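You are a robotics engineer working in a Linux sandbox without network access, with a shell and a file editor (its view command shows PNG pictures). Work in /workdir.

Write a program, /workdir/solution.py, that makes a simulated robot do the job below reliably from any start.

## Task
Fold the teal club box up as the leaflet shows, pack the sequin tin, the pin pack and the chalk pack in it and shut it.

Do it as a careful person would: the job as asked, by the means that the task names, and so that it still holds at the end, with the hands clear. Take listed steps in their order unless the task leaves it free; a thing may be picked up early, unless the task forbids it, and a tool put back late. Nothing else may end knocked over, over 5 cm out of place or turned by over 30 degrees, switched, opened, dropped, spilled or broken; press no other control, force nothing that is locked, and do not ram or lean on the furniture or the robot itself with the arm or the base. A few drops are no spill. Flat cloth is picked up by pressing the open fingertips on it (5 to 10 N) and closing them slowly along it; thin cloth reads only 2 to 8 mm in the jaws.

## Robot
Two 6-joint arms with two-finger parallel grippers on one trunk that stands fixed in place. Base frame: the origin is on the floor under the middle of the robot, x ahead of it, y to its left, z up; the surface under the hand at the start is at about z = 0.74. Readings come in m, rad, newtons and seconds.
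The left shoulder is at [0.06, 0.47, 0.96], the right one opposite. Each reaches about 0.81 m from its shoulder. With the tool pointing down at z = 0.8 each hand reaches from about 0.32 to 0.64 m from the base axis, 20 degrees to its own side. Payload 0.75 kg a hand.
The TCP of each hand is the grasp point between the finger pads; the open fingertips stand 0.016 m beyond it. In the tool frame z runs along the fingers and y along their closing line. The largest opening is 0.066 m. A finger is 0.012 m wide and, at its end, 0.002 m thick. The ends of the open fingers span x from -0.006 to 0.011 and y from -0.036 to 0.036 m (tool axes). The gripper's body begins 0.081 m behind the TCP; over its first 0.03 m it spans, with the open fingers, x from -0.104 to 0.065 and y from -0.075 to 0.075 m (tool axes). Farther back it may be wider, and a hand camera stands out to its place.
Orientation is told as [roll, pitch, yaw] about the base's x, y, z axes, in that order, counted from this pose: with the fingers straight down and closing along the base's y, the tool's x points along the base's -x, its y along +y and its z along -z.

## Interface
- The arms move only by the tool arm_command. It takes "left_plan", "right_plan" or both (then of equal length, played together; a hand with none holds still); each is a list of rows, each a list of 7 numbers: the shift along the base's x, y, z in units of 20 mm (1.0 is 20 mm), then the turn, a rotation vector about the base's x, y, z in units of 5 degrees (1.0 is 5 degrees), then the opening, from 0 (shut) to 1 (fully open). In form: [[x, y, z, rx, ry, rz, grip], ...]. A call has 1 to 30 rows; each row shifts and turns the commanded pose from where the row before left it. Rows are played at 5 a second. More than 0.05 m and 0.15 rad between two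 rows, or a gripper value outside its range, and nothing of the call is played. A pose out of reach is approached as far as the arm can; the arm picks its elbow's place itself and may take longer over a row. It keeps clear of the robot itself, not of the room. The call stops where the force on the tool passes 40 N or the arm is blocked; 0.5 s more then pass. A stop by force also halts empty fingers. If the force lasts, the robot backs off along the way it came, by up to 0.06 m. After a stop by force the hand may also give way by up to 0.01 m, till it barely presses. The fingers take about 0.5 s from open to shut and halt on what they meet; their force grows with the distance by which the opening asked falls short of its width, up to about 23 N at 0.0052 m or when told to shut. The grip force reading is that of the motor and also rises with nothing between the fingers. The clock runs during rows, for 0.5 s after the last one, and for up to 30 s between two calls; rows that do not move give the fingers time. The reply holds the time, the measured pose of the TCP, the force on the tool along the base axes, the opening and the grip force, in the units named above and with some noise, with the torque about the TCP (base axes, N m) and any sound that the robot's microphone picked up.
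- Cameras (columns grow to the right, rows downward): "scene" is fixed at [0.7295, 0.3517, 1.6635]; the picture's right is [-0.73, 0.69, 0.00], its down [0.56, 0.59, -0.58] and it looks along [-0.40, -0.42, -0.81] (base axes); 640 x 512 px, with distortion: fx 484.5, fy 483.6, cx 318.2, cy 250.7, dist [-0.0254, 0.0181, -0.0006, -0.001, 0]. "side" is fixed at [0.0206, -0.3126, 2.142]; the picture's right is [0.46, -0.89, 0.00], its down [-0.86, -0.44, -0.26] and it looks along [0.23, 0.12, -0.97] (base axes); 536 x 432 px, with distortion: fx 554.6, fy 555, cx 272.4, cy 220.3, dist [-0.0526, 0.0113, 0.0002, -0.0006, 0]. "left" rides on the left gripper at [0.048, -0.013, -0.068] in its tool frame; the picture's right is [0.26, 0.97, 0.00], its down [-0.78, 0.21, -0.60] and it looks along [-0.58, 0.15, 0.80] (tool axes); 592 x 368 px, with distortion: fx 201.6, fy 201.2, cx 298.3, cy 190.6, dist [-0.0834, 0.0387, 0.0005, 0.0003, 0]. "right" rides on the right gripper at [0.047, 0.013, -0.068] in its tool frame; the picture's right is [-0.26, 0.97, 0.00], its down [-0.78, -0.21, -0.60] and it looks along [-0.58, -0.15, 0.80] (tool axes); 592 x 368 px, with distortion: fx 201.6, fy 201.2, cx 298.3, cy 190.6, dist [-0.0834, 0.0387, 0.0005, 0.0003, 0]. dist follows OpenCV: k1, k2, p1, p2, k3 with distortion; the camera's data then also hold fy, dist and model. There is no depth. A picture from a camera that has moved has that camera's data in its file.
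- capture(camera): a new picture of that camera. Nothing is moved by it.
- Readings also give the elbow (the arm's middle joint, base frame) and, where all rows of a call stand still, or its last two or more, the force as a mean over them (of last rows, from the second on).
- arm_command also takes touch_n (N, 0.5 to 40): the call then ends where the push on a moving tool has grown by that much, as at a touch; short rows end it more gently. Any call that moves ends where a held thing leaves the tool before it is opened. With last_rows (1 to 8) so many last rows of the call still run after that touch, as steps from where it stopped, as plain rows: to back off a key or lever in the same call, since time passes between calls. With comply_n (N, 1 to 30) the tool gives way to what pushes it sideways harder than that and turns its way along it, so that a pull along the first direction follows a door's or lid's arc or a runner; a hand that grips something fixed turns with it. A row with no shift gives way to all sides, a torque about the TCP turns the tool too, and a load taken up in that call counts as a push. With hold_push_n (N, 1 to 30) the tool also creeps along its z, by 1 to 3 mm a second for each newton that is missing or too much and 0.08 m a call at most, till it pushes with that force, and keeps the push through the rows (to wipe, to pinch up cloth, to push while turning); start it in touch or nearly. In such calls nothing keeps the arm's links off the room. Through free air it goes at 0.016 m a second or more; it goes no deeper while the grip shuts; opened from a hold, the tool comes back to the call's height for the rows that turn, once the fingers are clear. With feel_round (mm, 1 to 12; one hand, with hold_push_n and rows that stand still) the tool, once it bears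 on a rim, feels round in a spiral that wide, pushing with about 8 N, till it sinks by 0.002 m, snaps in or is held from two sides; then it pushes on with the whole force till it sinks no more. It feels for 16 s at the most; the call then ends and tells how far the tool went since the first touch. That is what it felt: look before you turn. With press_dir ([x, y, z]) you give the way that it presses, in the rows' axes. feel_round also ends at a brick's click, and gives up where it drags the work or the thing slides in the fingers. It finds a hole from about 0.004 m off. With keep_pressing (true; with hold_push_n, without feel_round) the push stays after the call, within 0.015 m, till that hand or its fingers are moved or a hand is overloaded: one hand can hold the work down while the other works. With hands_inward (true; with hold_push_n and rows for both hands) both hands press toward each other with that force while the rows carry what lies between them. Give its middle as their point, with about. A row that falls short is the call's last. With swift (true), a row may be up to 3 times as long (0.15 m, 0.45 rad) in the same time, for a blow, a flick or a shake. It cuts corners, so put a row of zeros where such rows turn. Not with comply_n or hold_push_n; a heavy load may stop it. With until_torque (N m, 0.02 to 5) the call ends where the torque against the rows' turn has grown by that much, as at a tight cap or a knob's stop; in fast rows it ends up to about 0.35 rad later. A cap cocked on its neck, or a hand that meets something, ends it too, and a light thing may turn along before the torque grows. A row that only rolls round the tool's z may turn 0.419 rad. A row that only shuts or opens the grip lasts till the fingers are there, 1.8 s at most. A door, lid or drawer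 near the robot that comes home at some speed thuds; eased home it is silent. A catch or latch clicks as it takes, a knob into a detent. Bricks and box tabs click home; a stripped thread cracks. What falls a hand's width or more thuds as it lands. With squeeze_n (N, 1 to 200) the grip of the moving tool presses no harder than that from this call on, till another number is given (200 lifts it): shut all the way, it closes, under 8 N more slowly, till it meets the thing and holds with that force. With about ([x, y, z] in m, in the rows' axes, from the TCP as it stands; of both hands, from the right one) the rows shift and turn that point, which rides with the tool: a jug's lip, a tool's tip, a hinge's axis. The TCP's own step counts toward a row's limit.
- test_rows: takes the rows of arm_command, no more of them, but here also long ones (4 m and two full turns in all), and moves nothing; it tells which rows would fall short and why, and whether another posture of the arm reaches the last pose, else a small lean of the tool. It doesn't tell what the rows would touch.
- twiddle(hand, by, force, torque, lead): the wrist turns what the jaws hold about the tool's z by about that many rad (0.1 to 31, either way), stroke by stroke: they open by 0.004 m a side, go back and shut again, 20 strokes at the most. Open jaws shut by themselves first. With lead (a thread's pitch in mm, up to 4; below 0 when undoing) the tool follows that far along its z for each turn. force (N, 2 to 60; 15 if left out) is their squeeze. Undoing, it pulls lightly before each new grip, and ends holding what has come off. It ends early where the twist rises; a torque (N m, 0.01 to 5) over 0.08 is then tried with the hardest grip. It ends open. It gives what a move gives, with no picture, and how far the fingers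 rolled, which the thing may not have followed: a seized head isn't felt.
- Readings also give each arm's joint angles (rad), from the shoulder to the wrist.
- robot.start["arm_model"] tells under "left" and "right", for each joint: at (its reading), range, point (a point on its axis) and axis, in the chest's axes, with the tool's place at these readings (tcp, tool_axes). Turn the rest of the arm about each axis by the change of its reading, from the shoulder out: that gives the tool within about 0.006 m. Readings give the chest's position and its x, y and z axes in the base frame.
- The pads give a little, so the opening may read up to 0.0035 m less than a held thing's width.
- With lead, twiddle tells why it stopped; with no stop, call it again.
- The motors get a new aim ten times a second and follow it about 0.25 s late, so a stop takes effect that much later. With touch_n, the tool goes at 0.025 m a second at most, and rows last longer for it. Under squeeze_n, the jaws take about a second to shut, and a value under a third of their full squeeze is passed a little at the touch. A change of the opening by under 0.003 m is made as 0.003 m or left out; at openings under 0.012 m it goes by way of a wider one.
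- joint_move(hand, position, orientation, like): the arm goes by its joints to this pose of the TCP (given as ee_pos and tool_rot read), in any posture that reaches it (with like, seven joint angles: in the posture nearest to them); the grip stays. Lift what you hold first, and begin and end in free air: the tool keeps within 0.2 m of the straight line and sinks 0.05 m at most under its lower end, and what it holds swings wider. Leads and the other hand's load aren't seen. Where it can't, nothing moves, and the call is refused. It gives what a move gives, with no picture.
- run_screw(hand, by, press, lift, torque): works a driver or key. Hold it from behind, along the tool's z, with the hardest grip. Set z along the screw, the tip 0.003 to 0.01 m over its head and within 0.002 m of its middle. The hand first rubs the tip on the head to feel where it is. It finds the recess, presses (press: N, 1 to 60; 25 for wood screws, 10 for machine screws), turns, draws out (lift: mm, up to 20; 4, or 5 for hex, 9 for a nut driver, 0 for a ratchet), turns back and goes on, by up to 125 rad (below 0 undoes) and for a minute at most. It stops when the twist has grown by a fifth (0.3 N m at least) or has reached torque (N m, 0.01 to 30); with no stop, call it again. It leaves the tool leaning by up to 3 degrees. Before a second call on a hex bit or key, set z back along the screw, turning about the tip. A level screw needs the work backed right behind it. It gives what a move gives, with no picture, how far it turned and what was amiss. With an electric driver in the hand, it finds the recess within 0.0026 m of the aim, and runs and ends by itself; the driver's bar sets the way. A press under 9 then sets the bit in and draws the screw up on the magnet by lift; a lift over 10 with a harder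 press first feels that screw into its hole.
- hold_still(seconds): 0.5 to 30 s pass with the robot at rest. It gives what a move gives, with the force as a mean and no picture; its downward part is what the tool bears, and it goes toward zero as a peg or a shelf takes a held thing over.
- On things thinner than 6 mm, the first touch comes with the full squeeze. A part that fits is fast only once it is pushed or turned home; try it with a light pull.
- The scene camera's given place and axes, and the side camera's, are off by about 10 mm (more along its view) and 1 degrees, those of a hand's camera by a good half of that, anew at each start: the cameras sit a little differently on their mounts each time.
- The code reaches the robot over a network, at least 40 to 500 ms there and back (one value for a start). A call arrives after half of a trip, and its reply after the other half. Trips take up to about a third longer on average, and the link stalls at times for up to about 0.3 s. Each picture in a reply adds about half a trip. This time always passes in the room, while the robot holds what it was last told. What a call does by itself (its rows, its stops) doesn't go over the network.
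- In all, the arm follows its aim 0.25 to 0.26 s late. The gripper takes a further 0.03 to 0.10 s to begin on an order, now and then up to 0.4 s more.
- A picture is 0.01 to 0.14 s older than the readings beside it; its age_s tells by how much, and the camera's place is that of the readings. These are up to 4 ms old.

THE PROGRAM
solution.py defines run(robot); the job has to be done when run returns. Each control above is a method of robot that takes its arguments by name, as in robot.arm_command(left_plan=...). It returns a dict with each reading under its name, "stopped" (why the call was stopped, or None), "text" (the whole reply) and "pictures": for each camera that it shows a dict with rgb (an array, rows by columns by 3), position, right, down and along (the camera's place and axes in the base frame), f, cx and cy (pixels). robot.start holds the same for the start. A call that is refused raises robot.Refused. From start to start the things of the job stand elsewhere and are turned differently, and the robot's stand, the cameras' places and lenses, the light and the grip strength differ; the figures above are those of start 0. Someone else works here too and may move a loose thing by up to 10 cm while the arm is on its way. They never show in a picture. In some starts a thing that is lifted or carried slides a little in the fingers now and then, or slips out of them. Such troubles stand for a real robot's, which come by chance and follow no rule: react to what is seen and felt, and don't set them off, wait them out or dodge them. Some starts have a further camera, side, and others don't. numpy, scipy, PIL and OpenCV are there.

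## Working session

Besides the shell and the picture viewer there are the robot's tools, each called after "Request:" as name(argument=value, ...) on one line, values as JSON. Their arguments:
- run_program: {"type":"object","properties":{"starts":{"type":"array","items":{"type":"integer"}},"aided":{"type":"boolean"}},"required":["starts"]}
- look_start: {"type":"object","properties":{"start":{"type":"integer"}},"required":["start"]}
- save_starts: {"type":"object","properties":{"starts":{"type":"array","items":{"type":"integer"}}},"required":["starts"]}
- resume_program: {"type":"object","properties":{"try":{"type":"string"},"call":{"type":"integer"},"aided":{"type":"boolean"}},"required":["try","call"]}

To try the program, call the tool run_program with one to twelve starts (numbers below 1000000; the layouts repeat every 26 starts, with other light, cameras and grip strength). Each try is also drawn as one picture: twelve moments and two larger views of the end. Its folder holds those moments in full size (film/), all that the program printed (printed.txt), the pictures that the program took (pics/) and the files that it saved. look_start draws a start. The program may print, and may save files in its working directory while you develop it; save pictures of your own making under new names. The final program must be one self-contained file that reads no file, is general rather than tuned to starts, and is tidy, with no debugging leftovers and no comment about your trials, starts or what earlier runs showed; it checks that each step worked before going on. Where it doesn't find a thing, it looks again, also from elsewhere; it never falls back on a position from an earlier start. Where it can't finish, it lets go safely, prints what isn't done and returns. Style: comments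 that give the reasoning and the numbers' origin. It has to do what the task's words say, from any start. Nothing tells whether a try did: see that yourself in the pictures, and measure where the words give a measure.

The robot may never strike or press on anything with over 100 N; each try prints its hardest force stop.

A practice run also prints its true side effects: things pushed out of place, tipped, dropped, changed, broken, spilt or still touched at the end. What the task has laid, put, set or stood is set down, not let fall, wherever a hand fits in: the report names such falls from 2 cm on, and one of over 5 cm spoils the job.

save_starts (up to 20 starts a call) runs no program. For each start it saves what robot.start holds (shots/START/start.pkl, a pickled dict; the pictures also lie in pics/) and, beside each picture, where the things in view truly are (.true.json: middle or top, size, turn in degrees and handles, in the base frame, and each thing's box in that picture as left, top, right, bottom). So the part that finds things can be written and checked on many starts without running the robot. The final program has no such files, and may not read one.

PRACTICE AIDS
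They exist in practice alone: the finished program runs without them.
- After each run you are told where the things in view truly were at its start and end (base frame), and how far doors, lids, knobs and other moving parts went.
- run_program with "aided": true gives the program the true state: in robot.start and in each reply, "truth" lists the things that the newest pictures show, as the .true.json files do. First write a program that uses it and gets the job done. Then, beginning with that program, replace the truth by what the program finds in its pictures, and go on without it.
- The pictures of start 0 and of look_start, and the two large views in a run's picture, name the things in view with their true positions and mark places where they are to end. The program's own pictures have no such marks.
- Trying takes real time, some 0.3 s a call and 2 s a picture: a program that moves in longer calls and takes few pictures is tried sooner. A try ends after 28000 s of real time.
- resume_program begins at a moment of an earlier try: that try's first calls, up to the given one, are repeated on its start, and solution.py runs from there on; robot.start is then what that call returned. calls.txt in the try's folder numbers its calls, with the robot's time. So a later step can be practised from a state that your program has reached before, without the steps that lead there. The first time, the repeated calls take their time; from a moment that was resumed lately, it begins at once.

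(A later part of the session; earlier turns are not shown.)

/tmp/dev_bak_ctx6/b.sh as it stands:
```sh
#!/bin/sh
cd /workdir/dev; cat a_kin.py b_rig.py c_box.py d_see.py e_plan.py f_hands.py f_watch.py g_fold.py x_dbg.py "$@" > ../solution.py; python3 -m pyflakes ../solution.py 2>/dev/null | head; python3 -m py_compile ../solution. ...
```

View /tmp/m.jpg

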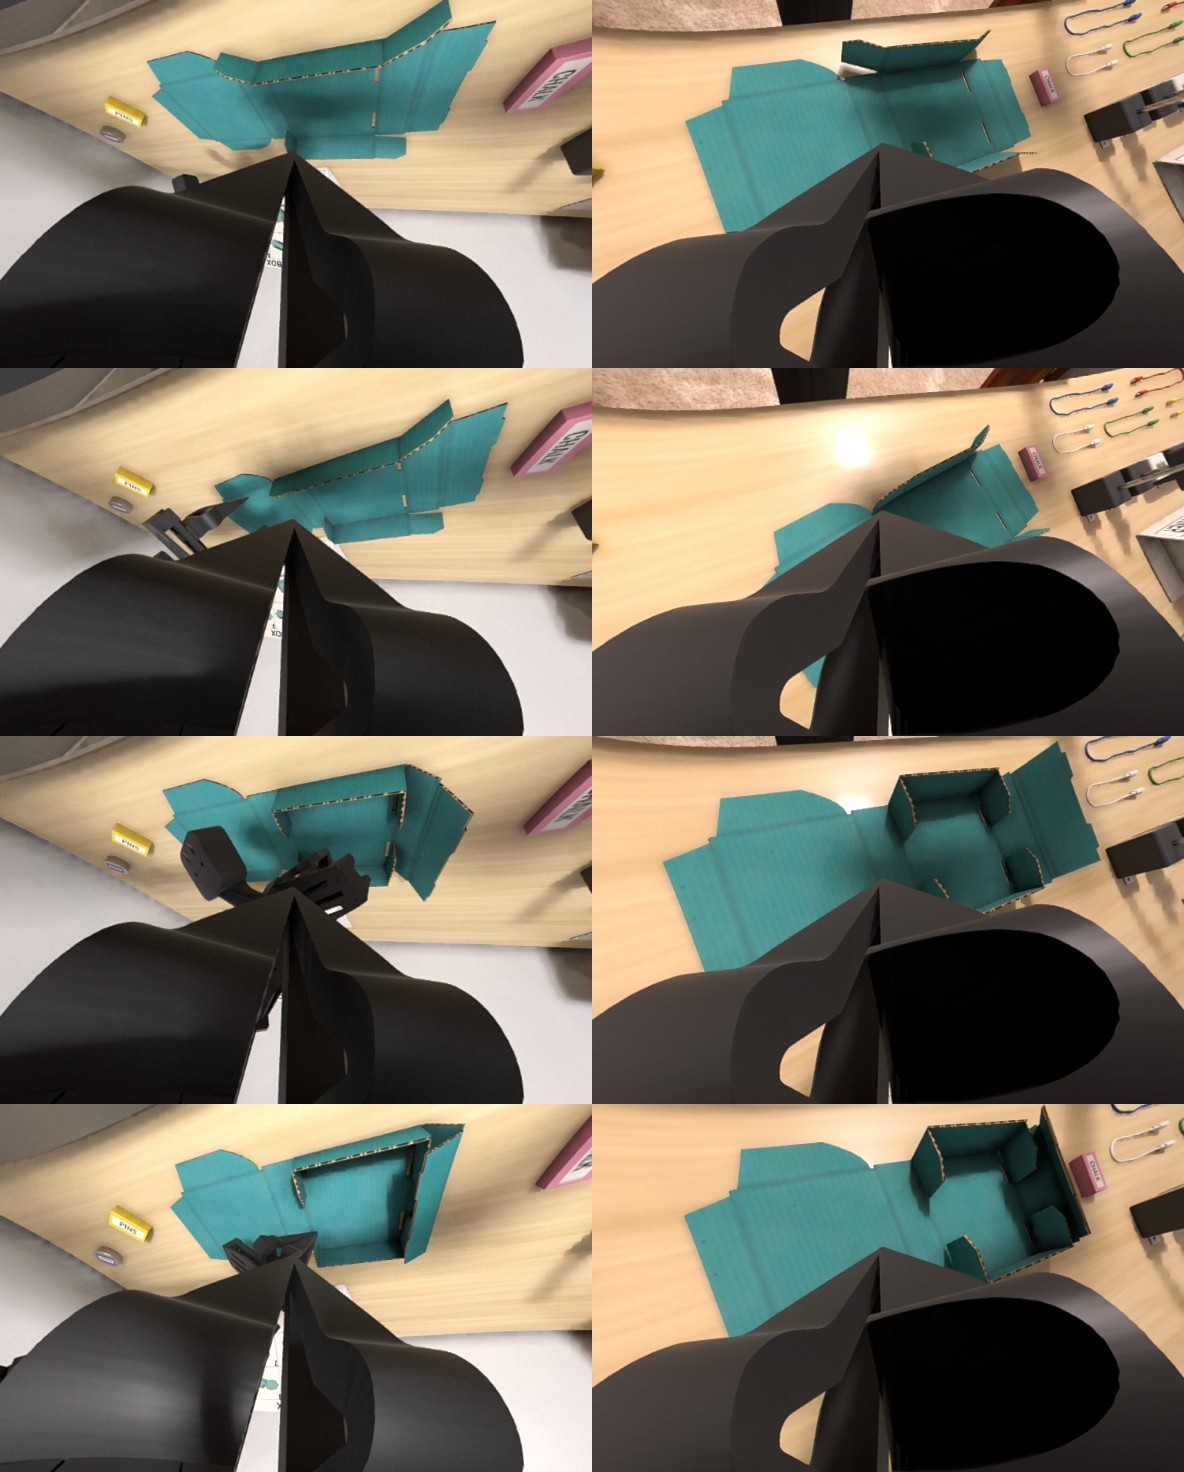

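```bash
cd /workdir/dev; wc -l *.py; cat b.sh; cat a_kin.py b_rig.py c_box.py
```

```text
   165 a_kin.py
    35 arms0.py
   165 b_rig.py
    19 box0.py
   142 c_box.py
    20 cal1.py
    38 cal2.py
    16 cam.py
   213 d_see.py
    26 data.py
    36 dry.py
   185 e_plan.py
    23 exp0.py
   122 f_hands.py
    78 f_watch.py
   291 g_fold.py
   137 g_move.py
    20 grip1.py
   126 h_pack.py
   140 i_shut.py
    26 j_job.py
    15 k1.py
    36 kin.py
    10 lag1.py
    19 lag2.py
    13 lag3.py
    11 lay.py
    15 mont.py
     5 o1.py
    18 o_ear.py
    15 o_map.py
    20 o_map2.py
    11 o_map3.py
    11 o_rec.py
    16 o_stiff.py
    18 off.py
    55 outl.py
    40 outl_lib.py
     4 t5.py
    47 t6.py
    66 t6_shut.py
    47 t6_tuck.py
    20 t7.py
     1 t_all.py
    44 t_job.py
    12 t_survey.py
    11 util.py
    50 x_dbg.py
  2653 total
#!/bin/sh
cd /workdir/dev; cat a_kin.py b_rig.py c_box.py d_see.py e_plan.py f_hands.py f_watch.py g_move.py g_fold.py h_pack.py i_shut.py j_job.py x_dbg.py "$@" > ../solution.py; python3 -m pyflakes ../solution.py 2>/dev/null | head; python3 -m py_compile ../solution.py
from functools import cached_property
from itertools import product

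import cv2
import numpy as np
from scipy.ndimage import map_coordinates
from scipy.optimize import least_squares
from scipy.spatial import ConvexHull
from scipy.spatial.distance import cdist
from scipy.spatial.transform import Rotation

rad, deg, norm = np.radians, np.degrees, np.linalg.norm
MM = 1e-3
UP, ZERO = np.array([0., 0., 1.]), np.zeros(3)
TABLE = 0.74


def vec(*values):
    return np.array(values, float)


def unit(v):
    return v / (norm(v, axis=-1, keepdims=True) + 1e-12)


def spin(rotation_vector):
    return Rotation.from_rotvec(rotation_vector).as_matrix()


def turn_between(first, second):
    """The rotation vector, in base axes, that takes the first orientation to the second."""
    return Rotation.from_matrix(second @ np.swapaxes(first, -1, -2)).as_rotvec()


def about(axis, angle):
    """Rotation matrices about the coordinate axis 0, 1 or 2, for an array of angles."""
    i, j = (axis + 1) % 3, (axis + 2) % 3
    matrix = np.zeros(np.shape(angle) + (3, 3))
    matrix[..., axis, axis] = 1
    matrix[..., i, i] = matrix[..., j, j] = np.cos(angle)
    matrix[..., j, i] = np.sin(angle)
    matrix[..., i, j] = -np.sin(angle)
    return matrix


def steps(first, last, step):
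    """Evenly spaced values from first to last, both included, at most step apart."""
    return np.linspace(first, last, int(np.ceil(np.abs(np.subtract(last, first)).max() / step - 1e-9)) + 1)


def tool_axes(pointing, closing):
    """Tool orientation with the fingers along pointing and the jaws' line nearest to closing."""
    z = unit(pointing)
    y = unit(closing - z * (z @ closing))
    return np.column_stack([np.cross(y, z), y, z])


def level(azimuth):
    return vec(np.cos(rad(azimuth)), np.sin(rad(azimuth)), 0)


def leaning(heading, tilt):
    """The direction that is tilt degrees off straight down, toward the level direction heading."""
    return unit(heading * vec(1, 1, 0)) * np.sin(rad(tilt)) - UP * np.cos(rad(tilt))


# ---------------------------------------------------------------- the arms

# Link lengths and joint ranges as robot.start["arm_model"] gives them.
UPPER_ARM, ELBOW_OFFSET, FOREARM, TOOL = np.hypot(.3, .06), np.arctan2(.06, .3), .3, .1997
JOINT_LOW = vec(-3.054, -1.815, .035, -3.054, -1.833, -3.054)
JOINT_HIGH = vec(3.054, 1.2217, 3.107, 3.054, 2.199, 3.054)
FLANGE = np.array([[0, 0, 1.], [0, 1, 0], [-1, 0, 0]])
DOWN = np.diag([-1., 1, -1])
FULL_OPENING = .0659
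FINGERTIP = vec(.0025, 0, .016)
TIP_HALF = vec(.0066, .0023)
# A finger's corners at its tip and 36 mm behind it, from the tip of its pad.
FINGER_CORNERS = np.array([[x, y, z] for xs, ys, z in (((-6.6, 6.6), (0, 2), 0), ((-17.5, 12.5), (0, 16), -36))
                           for x in xs for y in ys]) * MM

# The servos: stiffness (N m / rad), the band in which friction holds a joint (rad),
# and the sag for each N m of the arm's own weight (rad).
STIFFNESS = vec(74, 220, 245, 62, 88, 12)
DEAD_BAND = rad([.22, .15, .33, .12, .1, .33])
LOAD_BAND = rad([0, .09, 0, 0, 0, 0])
SAG = rad([0, .14, .15, .6, .5, 0])

# The gripper as balls (x, y, z, radius; mm, tool axes). A finger's y counts from its pad.
FINGER_BALLS = np.array([[2, 2, 11, 4], [2, 4, 0, 7], [1, 8, -18, 11], [-9, 13, -40, 13], [12, 13, -40, 13],
                         [-13, 15, -60, 16], [16, 15, -58, 17]]) * MM
BODY_BALLS = np.array([[-2, y, -88, 21] for y in (-58, -29, 0, 29, 58)]
                      + [[-5, 0, -117, 31], [0, 0, -160, 32], [0, 0, -200, 30], [53, 0, -84, 22],
                         [-50, 0, -123, 15], [-87, -9, -116, 29], [-87, 9, -116, 29]]) * MM
LINK_SHARES = np.linspace(.15, 1, 7)[:, None]
BALL_RADII = np.r_[FINGER_BALLS[:, 3], FINGER_BALLS[:, 3], BODY_BALLS[:, 3], [.03] * 7, [.04] * 7]
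FINGERS, TIPS = np.arange(len(BALL_RADII)) < 2 * len(FINGER_BALLS), BALL_RADII < .012


class Chain:
    """Kinematics of one arm. The left arm is the right one's mirror image. All work on arrays of poses."""

    def __init__(self, name):
        self.name = name
        self.mirror = vec(1, -1 if name == 'left' else 1, 1)
        self.shoulder = vec(.06, -.47, .96) * self.mirror

    def links(self, q):
        """Elbow, wrist, TCP and tool axes for the joint angles q."""
        q = np.moveaxis(np.asarray(q), -1, 0)
        waist = about(2, q[0])
        elbow = (waist @ about(1, q[1] + ELBOW_OFFSET))[..., 2] * UPPER_ARM
        axes = waist @ about(1, q[1] + q[2] - np.pi / 2)
        wrist = elbow + axes[..., 0] * FOREARM
        axes = axes @ about(0, q[3]) @ about(1, q[4]) @ about(0, q[5]) @ FLANGE
        places = [p * self.mirror + self.shoulder for p in (elbow, wrist, wrist + axes[..., 2] * TOOL)]
        return *places, axes * np.outer(self.mirror, self.mirror)

    def pose(self, q):
        return self.links(q)[2:]

    def point(self, q, on_tool=FINGERTIP):
        place, axes = self.pose(q)
        return place + (axes @ np.asarray(on_tool)[..., None])[..., 0]

    def solve(self, place, axes):
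        """Joint angles with the elbow up and the wrist bent down; a pose beyond reach gives a straight elbow."""
        axes = axes * np.outer(self.mirror, self.mirror)
        x, y, z = np.moveaxis((place - self.shoulder) * self.mirror - axes[..., 2] * TOOL, -1, 0)
        span = np.clip(np.sqrt(x * x + y * y + z * z), .02, UPPER_ARM + FOREARM - 1e-9)
        q0 = np.arctan2(y, x)
        q1 = (np.arctan2(np.hypot(x, y), z) - ELBOW_OFFSET
              - np.arccos((UPPER_ARM ** 2 + span ** 2 - FOREARM ** 2) / (2 * UPPER_ARM * span)))
        q2 = ELBOW_OFFSET + np.arccos((span ** 2 - UPPER_ARM ** 2 - FOREARM ** 2) / (2 * UPPER_ARM * FOREARM))
        m = np.swapaxes(about(2, q0) @ about(1, q1 + q2 - np.pi / 2), -1, -2) @ axes @ FLANGE.T
        return np.stack([q0, q1, q2, np.arctan2(m[..., 1, 0], -m[..., 2, 0]), np.arccos(np.clip(m[..., 0, 0], -1, 1)),
                         np.arctan2(m[..., 0, 1], m[..., 0, 2])], -1)

    def torques(self, q, force, on_tool=FINGERTIP):
        """Joint torques with which a point of the tool pushes with that force."""
        here = self.point(q, on_tool)
        return np.stack([np.sum((self.point(q + nudge, on_tool) - here) * force, -1) / 1e-6
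                         for nudge in np.eye(6) * 1e-6], -1)

    def weight(self, q):
        """The torques that the arm's own weight puts on the joints; its three links have 0.8, 0.7 and 0.9 kg."""
        def energy(angles):
            elbow, wrist, _, axes = self.links(angles)
            return 9.81 * ((.8 * .7 + .7 * .45) * elbow + (.7 * .55 + .9) * wrist + .9 * .11 * axes[..., 2])[..., 2]
        return np.stack([(energy(q) - energy(q + nudge)) / 1e-6 for nudge in np.eye(6) * 1e-6], -1)

    def balls(self, q, opening):
        """Centres of the balls that stand for the arm, in the order of BALL_RADII."""
        elbow, wrist, place, axes = (a[..., None, :] if a.ndim == np.ndim(q) else a for a in self.links(q))
        finger = FINGER_BALLS[:, :3] + np.asarray(opening)[..., None, None] * vec(0, .5, 0)
        hand = [place + part @ np.swapaxes(axes, -1, -2) for part in (finger, finger * vec(1, -1, 1), BODY_BALLS[:, :3])]
        return np.concatenate(hand + [wrist + LINK_SHARES * (elbow - wrist),
                                      elbow + LINK_SHARES * (self.shoulder - elbow)], -2)


def joint_room(q):
    """The least room (rad) to a joint's limit, to the straight elbow or to the straight wrist, where control is poor."""
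    low = np.maximum(JOINT_LOW, [-9, -9, ELBOW_OFFSET + .17, -2.2, .15, -9])
    high = np.minimum(JOINT_HIGH, [9, 9, 9, 2.2, 9, 9])
    return np.minimum(q - low, high - q).min(-1)


class Trouble(Exception):
    """A step could not be done; the text tells which."""


class Path:
    """What one arm does row by row: its true joint angles, the torques it exerts there, and the jaws' opening."""

    def __init__(self, q, opening, torque=0.):
        self.q = np.atleast_2d(q)
        self.opening = np.broadcast_to(opening, len(self.q))
        self.torque = np.broadcast_to(torque, self.q.shape)

    def __len__(self):
        return len(self.q)

    def __add__(self, other):
        return Path(np.r_[self.q, other.q], np.r_[self.opening, other.opening], np.r_[self.torque, other.torque])

    def __getitem__(self, rows):
        return Path(self.q[rows], self.opening[rows], self.torque[rows])

    def held(self, rows):
        """The same with its last row kept up for so many more."""
        return self[np.minimum(np.arange(len(self) + rows), len(self) - 1)]


def pad(finger, opening):
    """The tip of the finger on the tool's +y (1) or -y side (-1), or the point between the tips (0)."""
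    return FINGERTIP + np.multiply.outer(np.multiply(finger, opening), vec(0, .5, 0))


def camera_axes(picture):
    """A camera's right, down and along, made exactly square again after their rounding."""
    left, _, right = np.linalg.svd(np.column_stack([picture['right'], picture['down'], picture['along']]))
    return left @ right


class Arm(Chain):
    """One arm with what is known of its errors. Its q is the true posture; its aim is in the readings' terms."""

    def __init__(self, name, reading):
        super().__init__(name)
        self.zero = np.zeros(6)       # true joint angles less the readings
        self.mount = np.zeros(6)      # the hand camera's true place and turn less the given ones, in tool axes
        self.read(reading)
        picture = reading['pictures'][name]
        self.camera = (vec(*picture['position']) - self.read_place) @ self.read_axes, self.read_axes.T @ camera_axes(picture)
        self.load = None              # points on what the jaws carry, in tool axes
        self.aim = self.read_place, DOWN
        self.aim_doubt = vec(1, 0)    # how much of the next miss is put down to the aim's place and to its turn
        self.goal = Path(self.q, FULL_OPENING)
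        self.heading = np.zeros(6)    # the way each joint last went, against its friction
        self.trim = np.zeros(6)

    def read(self, reading):
        self.read_place = vec(*reading[self.name + '_ee_pos'])
        self.read_axes = Rotation.from_euler('xyz', reading[self.name + '_tool_rot']).as_matrix() @ DOWN
        self.opening = reading[self.name + '_opening']
        self.force = vec(*reading[self.name + '_force'])

    @property
    def q(self):
        return self.solve(self.read_place, self.read_axes) + self.zero

    def postures(self, points, axes, opening, finger=0):
        """Joint angles at which a fingertip has its lowest corner at the points."""
        corner = np.abs(axes[..., 2, :2]) @ TIP_HALF[:, None] * UP
        return self.solve(points + corner - (axes @ pad(finger, opening)[..., None])[..., 0], axes)

    def trace(self, points, axes, opening, force=ZERO, finger=0):
        """The path on which a fingertip passes the points and pushes with that force."""
        points = np.atleast_2d(points)
        q = self.postures(points, np.broadcast_to(axes, (len(points), 3, 3)), opening, finger)
        return Path(q, opening, self.torques(q, force, pad(finger, opening)))

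    def tip(self, finger=0):
        """Where a fingertip's lowest corner is now."""
        return self.point(self.q, pad(finger, self.opening)) - np.abs(self.pose(self.q)[1][2, :2]) @ TIP_HALF * UP

    def rows(self, path):
        """The rows of arm_command for a path. Each joint is aimed past its goal by its sag, its friction and the
        twist that the wanted torque takes."""
        aims = []
        for q, change, torque, weight in zip(path.q, np.diff(np.r_[self.goal.q, path.q], axis=0), path.torque,
                                             self.weight(path.q)):
            # In a joint that stands still the friction fades, and the lead against it would turn into a push.
            fading = .3 if torque.any() and np.abs(change).max() < 1e-5 else 1
            self.heading = np.clip(self.heading * fading + change / rad(.08), -1, 1)
            aims.append(q + torque / STIFFNESS + self.heading * (DEAD_BAND + LOAD_BAND * np.abs(weight)) - SAG * weight)
        places, axes = self.pose(aims - self.zero + self.trim)
        places, axes = np.r_[[self.aim[0]], places], np.r_[[self.aim[1]], axes]
        self.aim, self.goal = (places[-1], axes[-1]), path[-1:]
        return np.c_[np.diff(places, axis=0) / .02, deg(turn_between(axes[:-1], axes[1:])) / 5,
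                     np.clip(path.opening / FULL_OPENING, 0, 1) * (self.load is None)]

    def learn_aim(self):
        """The true aim is not told at the start or after a stop. A miss in free air shows how far off ours is."""
        (place, axes), (goal, goal_axes) = self.pose(self.q), self.pose(self.goal.q[-1])
        self.aim = (self.aim[0] + self.aim_doubt[0] * (place - goal),
                    spin(self.aim_doubt[1] * turn_between(goal_axes, axes)) @ self.aim[1])
        self.aim_doubt = np.maximum(self.aim_doubt / (1 + self.aim_doubt), .08)


class Rig:
    """Both arms."""

    def __init__(self, robot):
        self.robot = robot
        self.reply = robot.start
        self.arms = {name: Arm(name, robot.start) for name in ('left', 'right')}

    def other(self, arm):
        return self.arms['left' if arm.name == 'right' else 'right']

    def take(self, reply):
        self.reply = reply
        for arm in self.arms.values():
            arm.read(reply)

    def play(self, paths, **options):
        """Plays the arms' paths together and tells whether they ran to their end."""
        length = max(map(len, paths.values()))
        plans = {arm: arm.rows(path.held(length - len(path))) for arm, path in paths.items()}
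        # A row may go 0.05 m and 0.15 rad, which is 2.5 and 1.72 in its units; longer ones are split.
        parts = np.ceil(np.max([np.maximum(norm(p[:, :3], axis=1) / 2.45, norm(p[:, 3:6], axis=1) / 1.68)
                                for p in plans.values()] + [np.ones(length)], axis=0)).astype(int)
        plans = {arm: np.repeat(np.c_[p[:, :6] / parts[:, None], p[:, 6]], parts, axis=0) for arm, p in plans.items()}
        for first in range(0, parts.sum(), 30):
            self.take(self.robot.arm_command(**{arm.name + '_plan': plan[first:first + 30].tolist()
                                                for arm, plan in plans.items()}, **options))
            if self.reply['stopped'] or 'out of reach' in self.reply['text']:
                log('STOP', (self.reply['stopped'] or str(odd(self.reply)))[:110])
                for arm in self.arms.values():
                    arm.aim, arm.aim_doubt = (arm.read_place, arm.read_axes), vec(1, 1)
                    arm.goal = Path(arm.q, arm.goal.opening)
                return False
        return True

    def jaws(self, arm, opening, **options):
        """Opens or shuts the jaws with the arm at rest."""
        row = [0] * 6 + [min(opening / FULL_OPENING, 1)]
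        self.take(self.robot.arm_command(**{arm.name + '_plan': [row, row]}, **options))
        arm.goal = Path(arm.goal.q, opening, arm.goal.torque)

    def settle(self, arm, within=.6 * MM, tries=3):
        """Brings an arm that is in free air onto its goal."""
        for _ in range(tries):
            miss = arm.goal.q[-1] - arm.q
            if norm(arm.point(arm.goal.q[-1]) - arm.point(arm.q)) < within:
                break
            # A joint that has to turn back must cross its dead band first.
            back = (np.abs(miss) > rad(.06)) & (miss * arm.heading < 0)
            arm.heading = np.where(back, np.sign(miss), arm.heading)
            arm.trim = arm.trim + np.where(back, -.3, .8) * miss
            self.play({arm: arm.goal})


def swing(first, last, opening, pace=1.):
    """The path straight through joint space; at pace 1 a row turns no joint by more than 0.09 rad, the wrist's roll by
    0.14 rad."""
    rows = np.ceil((np.abs(last - first) / vec(.08, .08, .09, .14, .12, .14)).max() / pace) + 1
    share = np.arange(1, rows + 1)[:, None] / rows
    return Path(first + (last - first) * share, opening)


# ---------------------------------------------------------------- the box

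CARD = 3 * MM


def mirrored(outline):
    return [(-x, y) for x, y in outline[::-1]]


def symmetric(half):
    return half + mirrored(half)


# The flat blank in mm, measured from pictures: x to its right, y toward the lid, the origin in the base's middle.
# Each panel has its parent, a point on its crease, the direction away from the crease, and its outline.
PANELS = {
    'base': (None, (0, 0), (0, 1), symmetric([(86.5, -81.6), (86.5, 81.6)])),
    'front': ('base', (0, -81.6), (0, -1), symmetric([(85, -129.6), (85, -81.6)])),
    'top': ('front', (0, -129.6), (0, -1), symmetric([(83, -136.4), (83, -129.6)])),
    'inner': ('top', (0, -136.4), (0, -1), symmetric([(30, -182.5), (32, -185), (63, -185), (65, -182.5),
                                                      (81.5, -182.5), (81.5, -136.4)])),
    'back': ('base', (0, 81.6), (0, 1), symmetric([(85, 81.6), (85, 129.6)])),
    'lid': ('back', (0, 129.6), (0, 1), symmetric([(82, 129.6), (82, 282.5)])),
    'flap': ('lid', (0, 282.5), (0, 1), symmetric([(77, 282.5), (65, 322)])),
    'right side': ('base', (86.5, 0), (1, 0), [(86.5, -78.3), (134.5, -78.3), (134.5, 78.3), (86.5, 78.3)]),
    'right front ear': ('right side', (88.5, -78.3), (0, -1),
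                        [(88.5, -78.3), (88.5, -137), (122.5, -137), (133, -118), (133, -78.3)]),
    'right back ear': ('right side', (88.5, 78.3), (0, 1),
                       [(88.5, 78.3), (133, 78.3), (133, 113), (122.5, 132), (88.5, 132)]),
    'right wing': ('lid', (82, 0), (1, 0),
                   [(82, 132.5), (91, 140), (101, 150), (112, 162), (121, 177), (121, 261), (82, 276.5)]),
}
PANELS.update({name.replace('right', 'left'): (parent.replace('right', 'left'), (-crease[0], crease[1]),
                                               (-away[0], away[1]), mirrored(outline))
               for name, (parent, crease, away, outline) in PANELS.items() if 'right' in name})
OUTLINES = {name: np.array(panel[3]) * MM for name, panel in PANELS.items()}
HULLS = {name: (sides[:, :2], -sides[:, 2]) for name, outline in OUTLINES.items() for sides in [ConvexHull(outline).equations]}


class Box:
    """Where the box is (x, y of the base's middle, yaw in degrees) and how far each crease is folded (degrees)."""

    def __init__(self, state):
        self.state = {name: 0. for name in PANELS} | state
        self.axes = about(2, rad(self.state['yaw']))
        self.middle = vec(self.state['x'], self.state['y'], TABLE + CARD / 2)
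        self.pose = vec(*self.middle[:2], self.state['yaw'])
        self.frames = {'base': (self.axes, self.middle)}

    def changed(self, changes):
        return Box(self.state | changes)

    def change_to(self, pose):
        change = pose - self.pose
        return vec(*change[:2], (change[2] + 180) % 360 - 180)

    def frame(self, name):
        """Rotation and shift that take a panel from its place in the flat blank to the base frame."""
        if name not in self.frames:
            parent, crease, away, _ = PANELS[name]
            axes, shift = self.frame(parent)
            fold = about(1, -away[0] * rad(self.state[name])) if away[0] else about(0, away[1] * rad(self.state[name]))
            crease = vec(*crease, 0) * MM
            self.frames[name] = axes @ fold, shift + axes @ (crease - fold @ crease)
        return self.frames[name]

    def at(self, name, x, y, z=0):
        """The point of a panel at x, y of the flat blank, z off the card's middle toward its inner face (mm)."""
        axes, shift = self.frame(name)
        return shift + axes @ vec(x, y, z) * MM

    def away(self, name):
        return self.frame(name)[0] @ vec(*PANELS[name][2], 0)

    def inward(self, name):
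        return self.frame(name)[0][:, 2]

    def corners(self, name):
        axes, shift = self.frame(name)
        return OUTLINES[name] @ axes[:, :2].T + shift

    def solids(self):
        return [np.r_[self.corners(name) + self.inward(name) * CARD / 2, self.corners(name) - self.inward(name) * CARD / 2]
                for name in PANELS]

    def depth(self, eye, points):
        """Where the rays from the eye first meet the card, as a share of their way to the points."""
        least = np.full(len(points), np.inf)
        for name, (normals, limits) in HULLS.items():
            axes, shift = self.frame(name)
            start, rays = (eye - shift) @ axes, (points - eye) @ axes
            for face in CARD / 2, -CARD / 2:
                share = (face - start[2]) / (rays[:, 2] + 1e-12)
                inside = ((start[:2] + rays[:, :2] * share[:, None]) @ normals.T < limits).all(1)
                least = np.where(inside & (share > 0), np.minimum(least, share), least)
        return least

    @cached_property
    def top(self):
        return max(self.corners(name)[:, 2].max() for name in PANELS) + CARD / 2

    def distance(self, points, names=PANELS):
        """Distance from the points to the nearest panel, each taken as the rectangle round it."""
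        least = np.inf
        for name in names:
            axes, shift = self.frame(name)
            local = (points - shift) @ axes
            inside = np.clip(local, [*OUTLINES[name].min(0), -CARD / 2], [*OUTLINES[name].max(0), CARD / 2])
            least = np.minimum(least, norm(local - inside, axis=-1))
        return least


# The things to pack, in the task's order, with their length, width and height in mm.
SIZES = {'sequin tin': (50, 50, 20), 'pin pack': (62, 42, 20), 'chalk pack': (70, 36, 19)}


class Item:
    """One of the things to pack, lying flat at a pose (x, y, yaw in degrees) on a floor of that height."""

    def __init__(self, name, pose, floor=TABLE):
        self.name, self.pose, self.floor = name, vec(*pose), floor
        self.size = vec(*SIZES[name]) * MM
        self.round = self.size[0] == self.size[1]
        self.axes = about(2, rad(pose[2]))
        self.middle = vec(*pose[:2], floor + self.size[2] / 2)

    def corners(self):
        """Points round its lower rim, then the same round its upper rim."""
        ring = [level(angle)[:2] for angle in range(0, 360, 15)] if self.round else [(1, 1), (-1, 1), (-1, -1), (1, -1)]
        return np.array([(x, y, z) for z in (-1, 1) for x, y in ring]) * self.size / 2 @ self.axes.T + self.middle

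    def distance(self, points):
        x, y, z = np.moveaxis(np.abs((points - self.middle) @ self.axes), -1, 0)
        local = np.stack([np.hypot(x, y), 0 * y, z] if self.round else [x, y, z], -1)
        return norm(np.maximum(local - self.size / 2, 0), axis=-1)

    def offset(self, other):
        """How far another pose of it is from this one, at its worst corner."""
        turn = 0 if self.round else (other.pose[2] - self.pose[2] + 90) % 180 - 90
        return norm(other.middle - self.middle) + abs(rad(turn)) * self.size[0] / 2
```

```bash
cd /workdir/dev; cat d_see.py f_watch.py
```

```text
# ---------------------------------------------------------------- seeing

# Pictures are laid flat on a map of the table top: rows along x, columns along y.
CELL, MAP_CORNER, MAP_SHAPE = .002, vec(.05, -.76), (400, 700)
MAP_POINTS = np.dstack([np.moveaxis(np.indices(MAP_SHAPE), 0, -1) * CELL + MAP_CORNER, np.full(MAP_SHAPE, TABLE)])
TEAL = .15      # (green - red) / (green + red) is about 0.4 on the card, lit or shaded, and below 0 on the wood


class View:
    """A picture and where it was taken from."""

    def __init__(self, picture, arms, carrier=None):
        self.rgb = cv2.GaussianBlur(np.float32(picture['rgb']), (0, 0), .6)
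        self.focus, self.centre = vec(picture['f'], picture.get('fy', picture['f'])), vec(picture['cx'], picture['cy'])
        self.lens = vec(*picture.get('dist', [0] * 5))
        self.place, self.axes, self.carrier = vec(*picture['position']), camera_axes(picture), carrier
        if carrier:
            tool = self.axes @ carrier.camera[1].T
            self.reading = carrier.solve(self.place - tool @ carrier.camera[0], tool)
            self.correct(carrier.zero, carrier.mount)
        red, green, blue = np.moveaxis(self.rgb, -1, 0)
        self.teal = (green - red) / (green + red + 20)
        self.free = self.past(arms)
        # 1 on the card, -1 on wood (yellowish, or burnt out), and 0 on whatever else may be hiding the card.
        wood = ((red - blue) / (red + blue + 20) > .13) | (red > 200)
        self.evidence = np.float32(np.where(self.teal > TEAL, 1, -1. * wood * self.free))

    def correct(self, zero, mount):
        """Places a hand's camera by these errors of the joint readings and of its mount."""
        place, axes = self.carrier.pose(self.reading + zero)
        self.place = place + axes @ (self.carrier.camera[0] + mount[:3])
        self.axes = axes @ spin(mount[3:]) @ self.carrier.camera[1]

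    def pixels(self, points):
        """Column and row of the points; what is behind the camera or far outside its view lands off the picture."""
        local = (points - self.place) @ self.axes
        x, y = np.moveaxis(local[..., :2] / np.maximum(local[..., 2:], 1e-6), -1, 0)
        k1, k2, p1, p2, k3 = self.lens
        r2 = np.minimum(x * x + y * y, 2 * np.sum((self.centre / self.focus) ** 2))
        scale = 1 + r2 * (k1 + r2 * (k2 + r2 * k3)) + 2 * np.clip(p1 * y + p2 * x, -.01, .01)
        return np.clip(np.stack([x * scale + p2 * r2, y * scale + p1 * r2], -1) * self.focus + self.centre, -9e3, 9e3)

    def past(self, arms):
        """Which pixels look past the arms. The balls are widened, since they don't cover every corner."""
        height, width = self.teal.shape
        grid = np.float32(np.indices((height // 4, width // 4))[::-1].reshape(2, -1).T * 4 + 1.5)
        matrix = np.r_[np.c_[np.diag(self.focus), self.centre], [[0, 0, 1]]]
        rays = unit(np.c_[cv2.undistortPoints(grid[:, None], matrix, self.lens)[:, 0], np.ones(len(grid))]) @ self.axes.T
        hidden = np.zeros(len(grid), bool)
        for arm in arms:
            own = arm is self.carrier
            balls, radii = arm.balls(arm.q, arm.opening) - self.place, BALL_RADII + (.003 if own else .02)
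            counts = FINGERS if own else norm(balls, axis=1) > radii
            hidden |= (rays @ balls[counts].T > np.sqrt(np.maximum(np.sum(balls ** 2, 1) - radii ** 2, 0))[counts]).any(1)
        return cv2.resize(np.uint8(~hidden).reshape(height // 4, -1), (width, height), interpolation=cv2.INTER_NEAREST)

    def laid_flat(self, layer, height=0.):
        return cv2.remap(np.float32(layer), np.float32(self.pixels(MAP_POINTS + UP * height)), None, cv2.INTER_LINEAR)

    def shadow(self, solids, shrink=1):
        """The part of the map that the solids (each a set of corners) cover as seen from here."""
        cover = np.zeros(np.array(MAP_SHAPE) // shrink, np.uint8)
        for corners in solids:
            rays = corners - self.place
            spots = self.place[:2] + rays[:, :2] * (self.place[2] - TABLE) / np.maximum(-rays[:, 2:], .02)
            cells = ((spots - MAP_CORNER) / CELL - (shrink - 1) / 2) / shrink
            cv2.fillConvexPoly(cover, cv2.convexHull(np.int32(cells[:, ::-1] * 16)), 1, shift=4)
        return cover


def locate(views, box, yaws):
    """The box turned to one of the yaws and shifted to where its outline best covers the teal in the pictures."""
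    shrink, reach, best = 3, 50, (-np.inf, box)
    maps = [np.pad(cv2.blur(view.laid_flat(view.evidence), (3, 3))[1::shrink, 1::shrink], reach) for view in views]
    for yaw in yaws:
        turned = box.changed({'yaw': yaw})
        fits = sum(cv2.matchTemplate(flat, np.float32(view.shadow(turned.solids(), shrink)), cv2.TM_CCORR)
                   for view, flat in zip(views, maps))
        if fits.max() > best[0]:
            x, y = box.pose[:2] + (np.array(np.unravel_index(fits.argmax(), fits.shape)) - reach) * CELL * shrink
            best = fits.max(), turned.changed({'x': x, 'y': y})
    return best[1]


def rim_samples():
    """For each panel, points every 5 mm round its rim: place, outward direction, and whether the rim is cut there."""
    samples = {}
    for name, outline in OUTLINES.items():
        rows = []
        creases = [panel[1:3] for other, panel in PANELS.items() if name in (other, panel[0]) and other != 'base']
        for first, last in zip(outline, np.roll(outline, -1, 0)):
            count = int(norm(last - first) / .005)
            for share in (np.arange(count) + .5) / count:
                point, along = first + (last - first) * share, unit(last - first)
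                cut = all(abs((point / MM - spot) @ away) > 3 for spot, away in creases)
                rows.append([*point, 0, along[1], -along[0], 0, cut])
        samples[name] = np.array(rows)
    return samples


RIMS = rim_samples()


class Edges:
    """Points on the box's rims that a view shows, each with the direction across the rim in the picture.
    Those of the outline have the table behind them; the others are cut rims in front of another panel."""

    def __init__(self, view, box, names=PANELS):
        self.view, parts = view, []
        for name in names:
            axes, shift = box.frame(name)
            points, out = RIMS[name][:, :3], RIMS[name][:, 3:6]
            across = unit(np.cross(np.cross(out, UP), points - (view.place - shift) @ axes))
            across *= np.where(np.sum(across * out, 1) > 0, 1, -1)[:, None]
            points = points + UP * np.sign(across[:, 2:]) * CARD / 2
            parts.append((np.full(len(points), name), points, points @ axes.T + shift, across @ axes.T, RIMS[name][:, 6] > 0))
        self.names, self.local, points, across, cut = map(np.concatenate, zip(*parts))
        near, far = (box.depth(view.place, points + across * gap) for gap in (.6 * MM, 5 * MM))
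        self.outline = np.isinf(near) & np.isinf(far)
        self.pixels = view.pixels(points)
        self.across = unit(view.pixels(points + across * MM) - self.pixels)
        free = map_coordinates(view.free, self.pixels.T[::-1], order=0) > 0
        self.keep(free & (self.outline | cut & (np.minimum(near, far) > 1.02)))

    def keep(self, which):
        for field in 'names', 'local', 'outline', 'pixels', 'across':
            setattr(self, field, getattr(self, field)[which])

    def profiles(self, layer, offsets):
        spots = self.pixels[:, None] + self.across[:, None] * offsets[:, None]
        return map_coordinates(layer, np.moveaxis(spots, -1, 0)[::-1], order=1, cval=np.nan)

    def snap(self, reach):
        """Moves each point onto the picture's edge within so many pixels and drops those that find none. The outline is
        where teal gives way to something redder; another rim is a step in the card's brightness."""
        offsets = np.arange(-reach - 2, reach + 2.1, .5)
        teal, red, green = (self.profiles(layer, offsets) for layer in (self.view.teal, *self.view.rgb.T[:2].swapaxes(1, 2)))
        inside, outside = teal[:, :-8] > TEAL, teal[:, 8:] > TEAL
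        layer = np.where(self.outline[:, None], red, green)
        step = (layer[:, 6:-2] - layer[:, 2:-6]) / (layer.max(1, keepdims=True) + 20)
        strength = np.where(self.outline[:, None], step * inside * (teal[:, 8:] < 0), np.abs(step) * inside * outside)
        strength = np.nan_to_num(strength) * np.exp(-.5 * (offsets[4:-4] / reach) ** 2)
        first = strength.argmax(1)
        slopes = np.diff(np.take_along_axis(np.nan_to_num(layer), first[:, None] + np.arange(1, 8), 1)) ** 2 + 1e-9
        self.pixels = self.pixels + self.across * (offsets[first] + slopes @ np.arange(.75, 3.5, .5) / slopes.sum(1))[:, None]
        self.sought = self.outline.sum()
        self.keep(strength.max(1) > np.where(self.outline, .12, .08))
        return self

    def misses(self, box):
        points = np.empty_like(self.local)
        for name in set(self.names):
            axes, shift = box.frame(name)
            points[self.names == name] = self.local[self.names == name] @ axes.T + shift
        return np.sum((self.view.pixels(points) - self.pixels) * self.across, 1) * np.where(self.outline, 1, .5)


def adjusted(misses, first, doubt, tolerance, usual=None):
    """The values that best do away with the misses (pixels), none too far from the usual by the measure of its doubt.
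    A miss of more than the tolerance counts less and less."""
    usual, values = first if usual is None else usual, np.array(first, float)
    for _ in range(4):
        miss = misses(values)
        slopes = np.column_stack([(misses(values + nudge) - miss) * 1e3 for nudge in np.diag(doubt) * 1e-3])
        # Neighbouring points share their errors, so each counts as if it were good to 1.5 pixels only.
        weighted = slopes.T / (1 + (miss / tolerance) ** 2) / 1.5 ** 2
        values -= doubt * np.linalg.solve(weighted @ slopes + np.eye(len(doubt)), weighted @ miss + (values - usual) / doubt)
    return values


# The readings' errors (standard deviations): the six joints, then the place and the turn of the hand's camera.
ARM_DOUBT = np.r_[rad([.9, .4, .4, 2.6, 2, 2.6]), [.004] * 3, [rad(.5)] * 3]
POSE, POSE_DOUBT = ('x', 'y', 'yaw'), vec(.03, .03, 8)


def calibrate(views, box):
    """Finds both arms' errors and the flat blank's pose from many pictures of its outline."""
    arms, matches = list({view.carrier: 0 for view in views}), []

    def misses(values, matches):
        blank = box.changed(dict(zip(POSE, values)))
        for edges in matches:
            edges.view.correct(*values[3:].reshape(-1, 2, 6)[arms.index(edges.view.carrier)])
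        return np.concatenate([edges.misses(blank) for edges in matches])

    usual, doubt = np.r_[box.pose, np.zeros(12 * len(arms))], np.r_[POSE_DOUBT, np.tile(ARM_DOUBT, len(arms))]
    for view in views:
        # Each picture is first matched on its own, so that no wrong match can lead the others astray.
        values = np.r_[locate([view], box, box.pose[2] + steps(-12, 12, 3)).pose, usual[3:]]
        for reach in 16, 10, 6, 3:
            edges = Edges(view, box.changed(dict(zip(POSE, values)))).snap(reach)
            values = adjusted(lambda values: misses(values, [edges]), values, doubt, reach / 4, usual)
        close = np.sum(np.abs(misses(values, [edges])) < .7)
        log('view', view.carrier.name, edges.sought, len(edges.names), close)
        if close > max(40, edges.sought * .5):
            matches.append(edges)
    values = usual
    for tolerance in 8, 2:
        values = adjusted(lambda values: misses(values, matches), values, doubt, tolerance, usual)
    for reach in 4, 2.5:
        for view in views:
            view.correct(*values[3:].reshape(-1, 2, 6)[arms.index(view.carrier)])
        matches = [Edges(view, box.changed(dict(zip(POSE, values)))).snap(reach) for view in views]
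        values = adjusted(lambda values: misses(values, matches), values, doubt, reach / 4, usual)
    good = [edges.view.carrier for edges in matches if np.sum(np.abs(misses(values, [edges])) < 1) > max(40, edges.sought * .5)]
    log('calibrated', [(e.sought, int(np.sum(np.abs(misses(values, [e])) < 1))) for e in matches], np.median(np.abs(misses(values, matches))))
    if min(map(good.count, arms)) < 5:
        return None
    for arm, (zero, mount) in zip(arms, values[3:].reshape(-1, 2, 6)):
        arm.goal, arm.zero, arm.mount = Path(arm.goal.q + zero - arm.zero, arm.goal.opening), zero, mount
    return box.changed(dict(zip(POSE, values)))


# ---------------------------------------------------------------- looking

SIGHT = unit(vec(-.3, 0, 1))        # in tool axes, the middle of what a hand's camera sees beyond the fingertips


class Watcher(Hands):

    def view(self, camera):
        reply = self.robot.capture(camera=camera)
        keep(self, reply, camera)
        return View(reply['pictures'][camera], self.arms.values(), self.arms.get(camera))

    def fixed_views(self):
        return [self.view(camera) for camera in ('scene', 'side') if camera in self.robot.start['pictures']]

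    def view_from(self, arm, posture):
        self.let_go(arm)
        self.go(arm, posture, 0.)
        return self.view(arm.name)

    def outlooks(self, arm, targets, distances, tilts):
        """Easy postures in free air from which the hand's camera looks at one of the targets."""
        lines = [-UP] + [leaning(level(heading), tilt) for tilt in tilts for heading in range(0, 360, 30)]
        turns = np.array([tool_axes(line, level(roll)) for line in lines for roll in range(0, 360, 30)])
        axes = turns @ tool_axes(SIGHT, vec(0, 1, 0)).T
        q = np.concatenate([arm.solve(target - turns[..., 2] * distance - axes @ arm.camera[0], axes)
                            for target in targets for distance in distances])
        q = q[(joint_room(q) > .25) & (np.abs(q[:, 3]) < 1.2) & (np.abs(q[:, 5]) < 2.2)]
        return q[self.clearance(arm, Path(q, 0.)) > .05]

    def varied_views(self, arm, targets, count):
        """Pictures of the targets from postures that are as unlike each other as can be."""
        q, chosen, weights = self.outlooks(arm, targets, [.29], [28]), [self.home(arm)], vec(2, 2, 2, 1, 1.5, .6)
        for _ in range(min(count, len(q))):
            chosen.append(q[cdist(q * weights, chosen * weights).min(1).argmax()])
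        return [self.view_from(arm, posture) for posture in sorted(chosen[1:], key=lambda posture: posture[5])]

    def best_view(self, arm, points, unlike=()):
        """A picture that shows the most of the points, and large, from the hand's own side and away from other views."""
        middle = (points.min(0) + points.max(0)) / 2
        q = self.outlooks(arm, [middle], (.24, .30, .36), (20, 35, 50))
        if not len(q):
            return self.view_from(arm, self.home(arm))
        place, axes = arm.pose(q)
        place, axes = place + axes @ arm.camera[0], axes @ arm.camera[1]
        x, y, z = np.moveaxis((points - place[:, None]) @ axes, -1, 0)
        # The picture reaches 1.45 to the sides and 0.92 upward (tangents); the fingers fill the middle of its lower half.
        shown = (np.abs(x) < 1.35 * z) & (y > -.85 * z) & (y < np.where(np.abs(x) > .7 * z, .5, -.14) * z)
        distance = norm(place - middle, axis=1)
        merit = shown.mean(1) * np.sqrt((place - middle)[:, 2]) / distance - .03 * norm(q - arm.q, axis=1)
        merit -= 8 * np.maximum((place - middle)[:, 1] * arm.mirror[1] + .11, 0)
        for view in unlike:
            merit -= 8 * np.maximum(.16 - norm(place - view.place, axis=1), 0)
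        return self.view_from(arm, q[merit.argmax()])

    def box_views(self, arms=None):
        self.let_go(*arms or ())
        points, views = np.concatenate([self.box.corners(name) for name in PANELS]), []
        for arm in arms or self.arms.values():
            views.append(self.best_view(arm, points, views))
        return views

    def survey(self):
        """Finds the flat blank, roughly with the fixed cameras, and then calibrates both arms on it."""
        for _ in range(3):
            self.park()
            blank = locate(self.fixed_views(), Box({'x': .42, 'y': -.05, 'yaw': 0}), range(-180, 180, 5))
            log('rough', blank.pose * [1e3, 1e3, 1])
            views = []
            for arm in self.arms.values():
                views += self.varied_views(arm, [blank.at('base', 0, y) for y in (-70, 60, 190)], 8)
                self.park(arm)
            self.box = calibrate(views, blank)
            if self.box:
                return
        raise Trouble('the flat box was not found')
```

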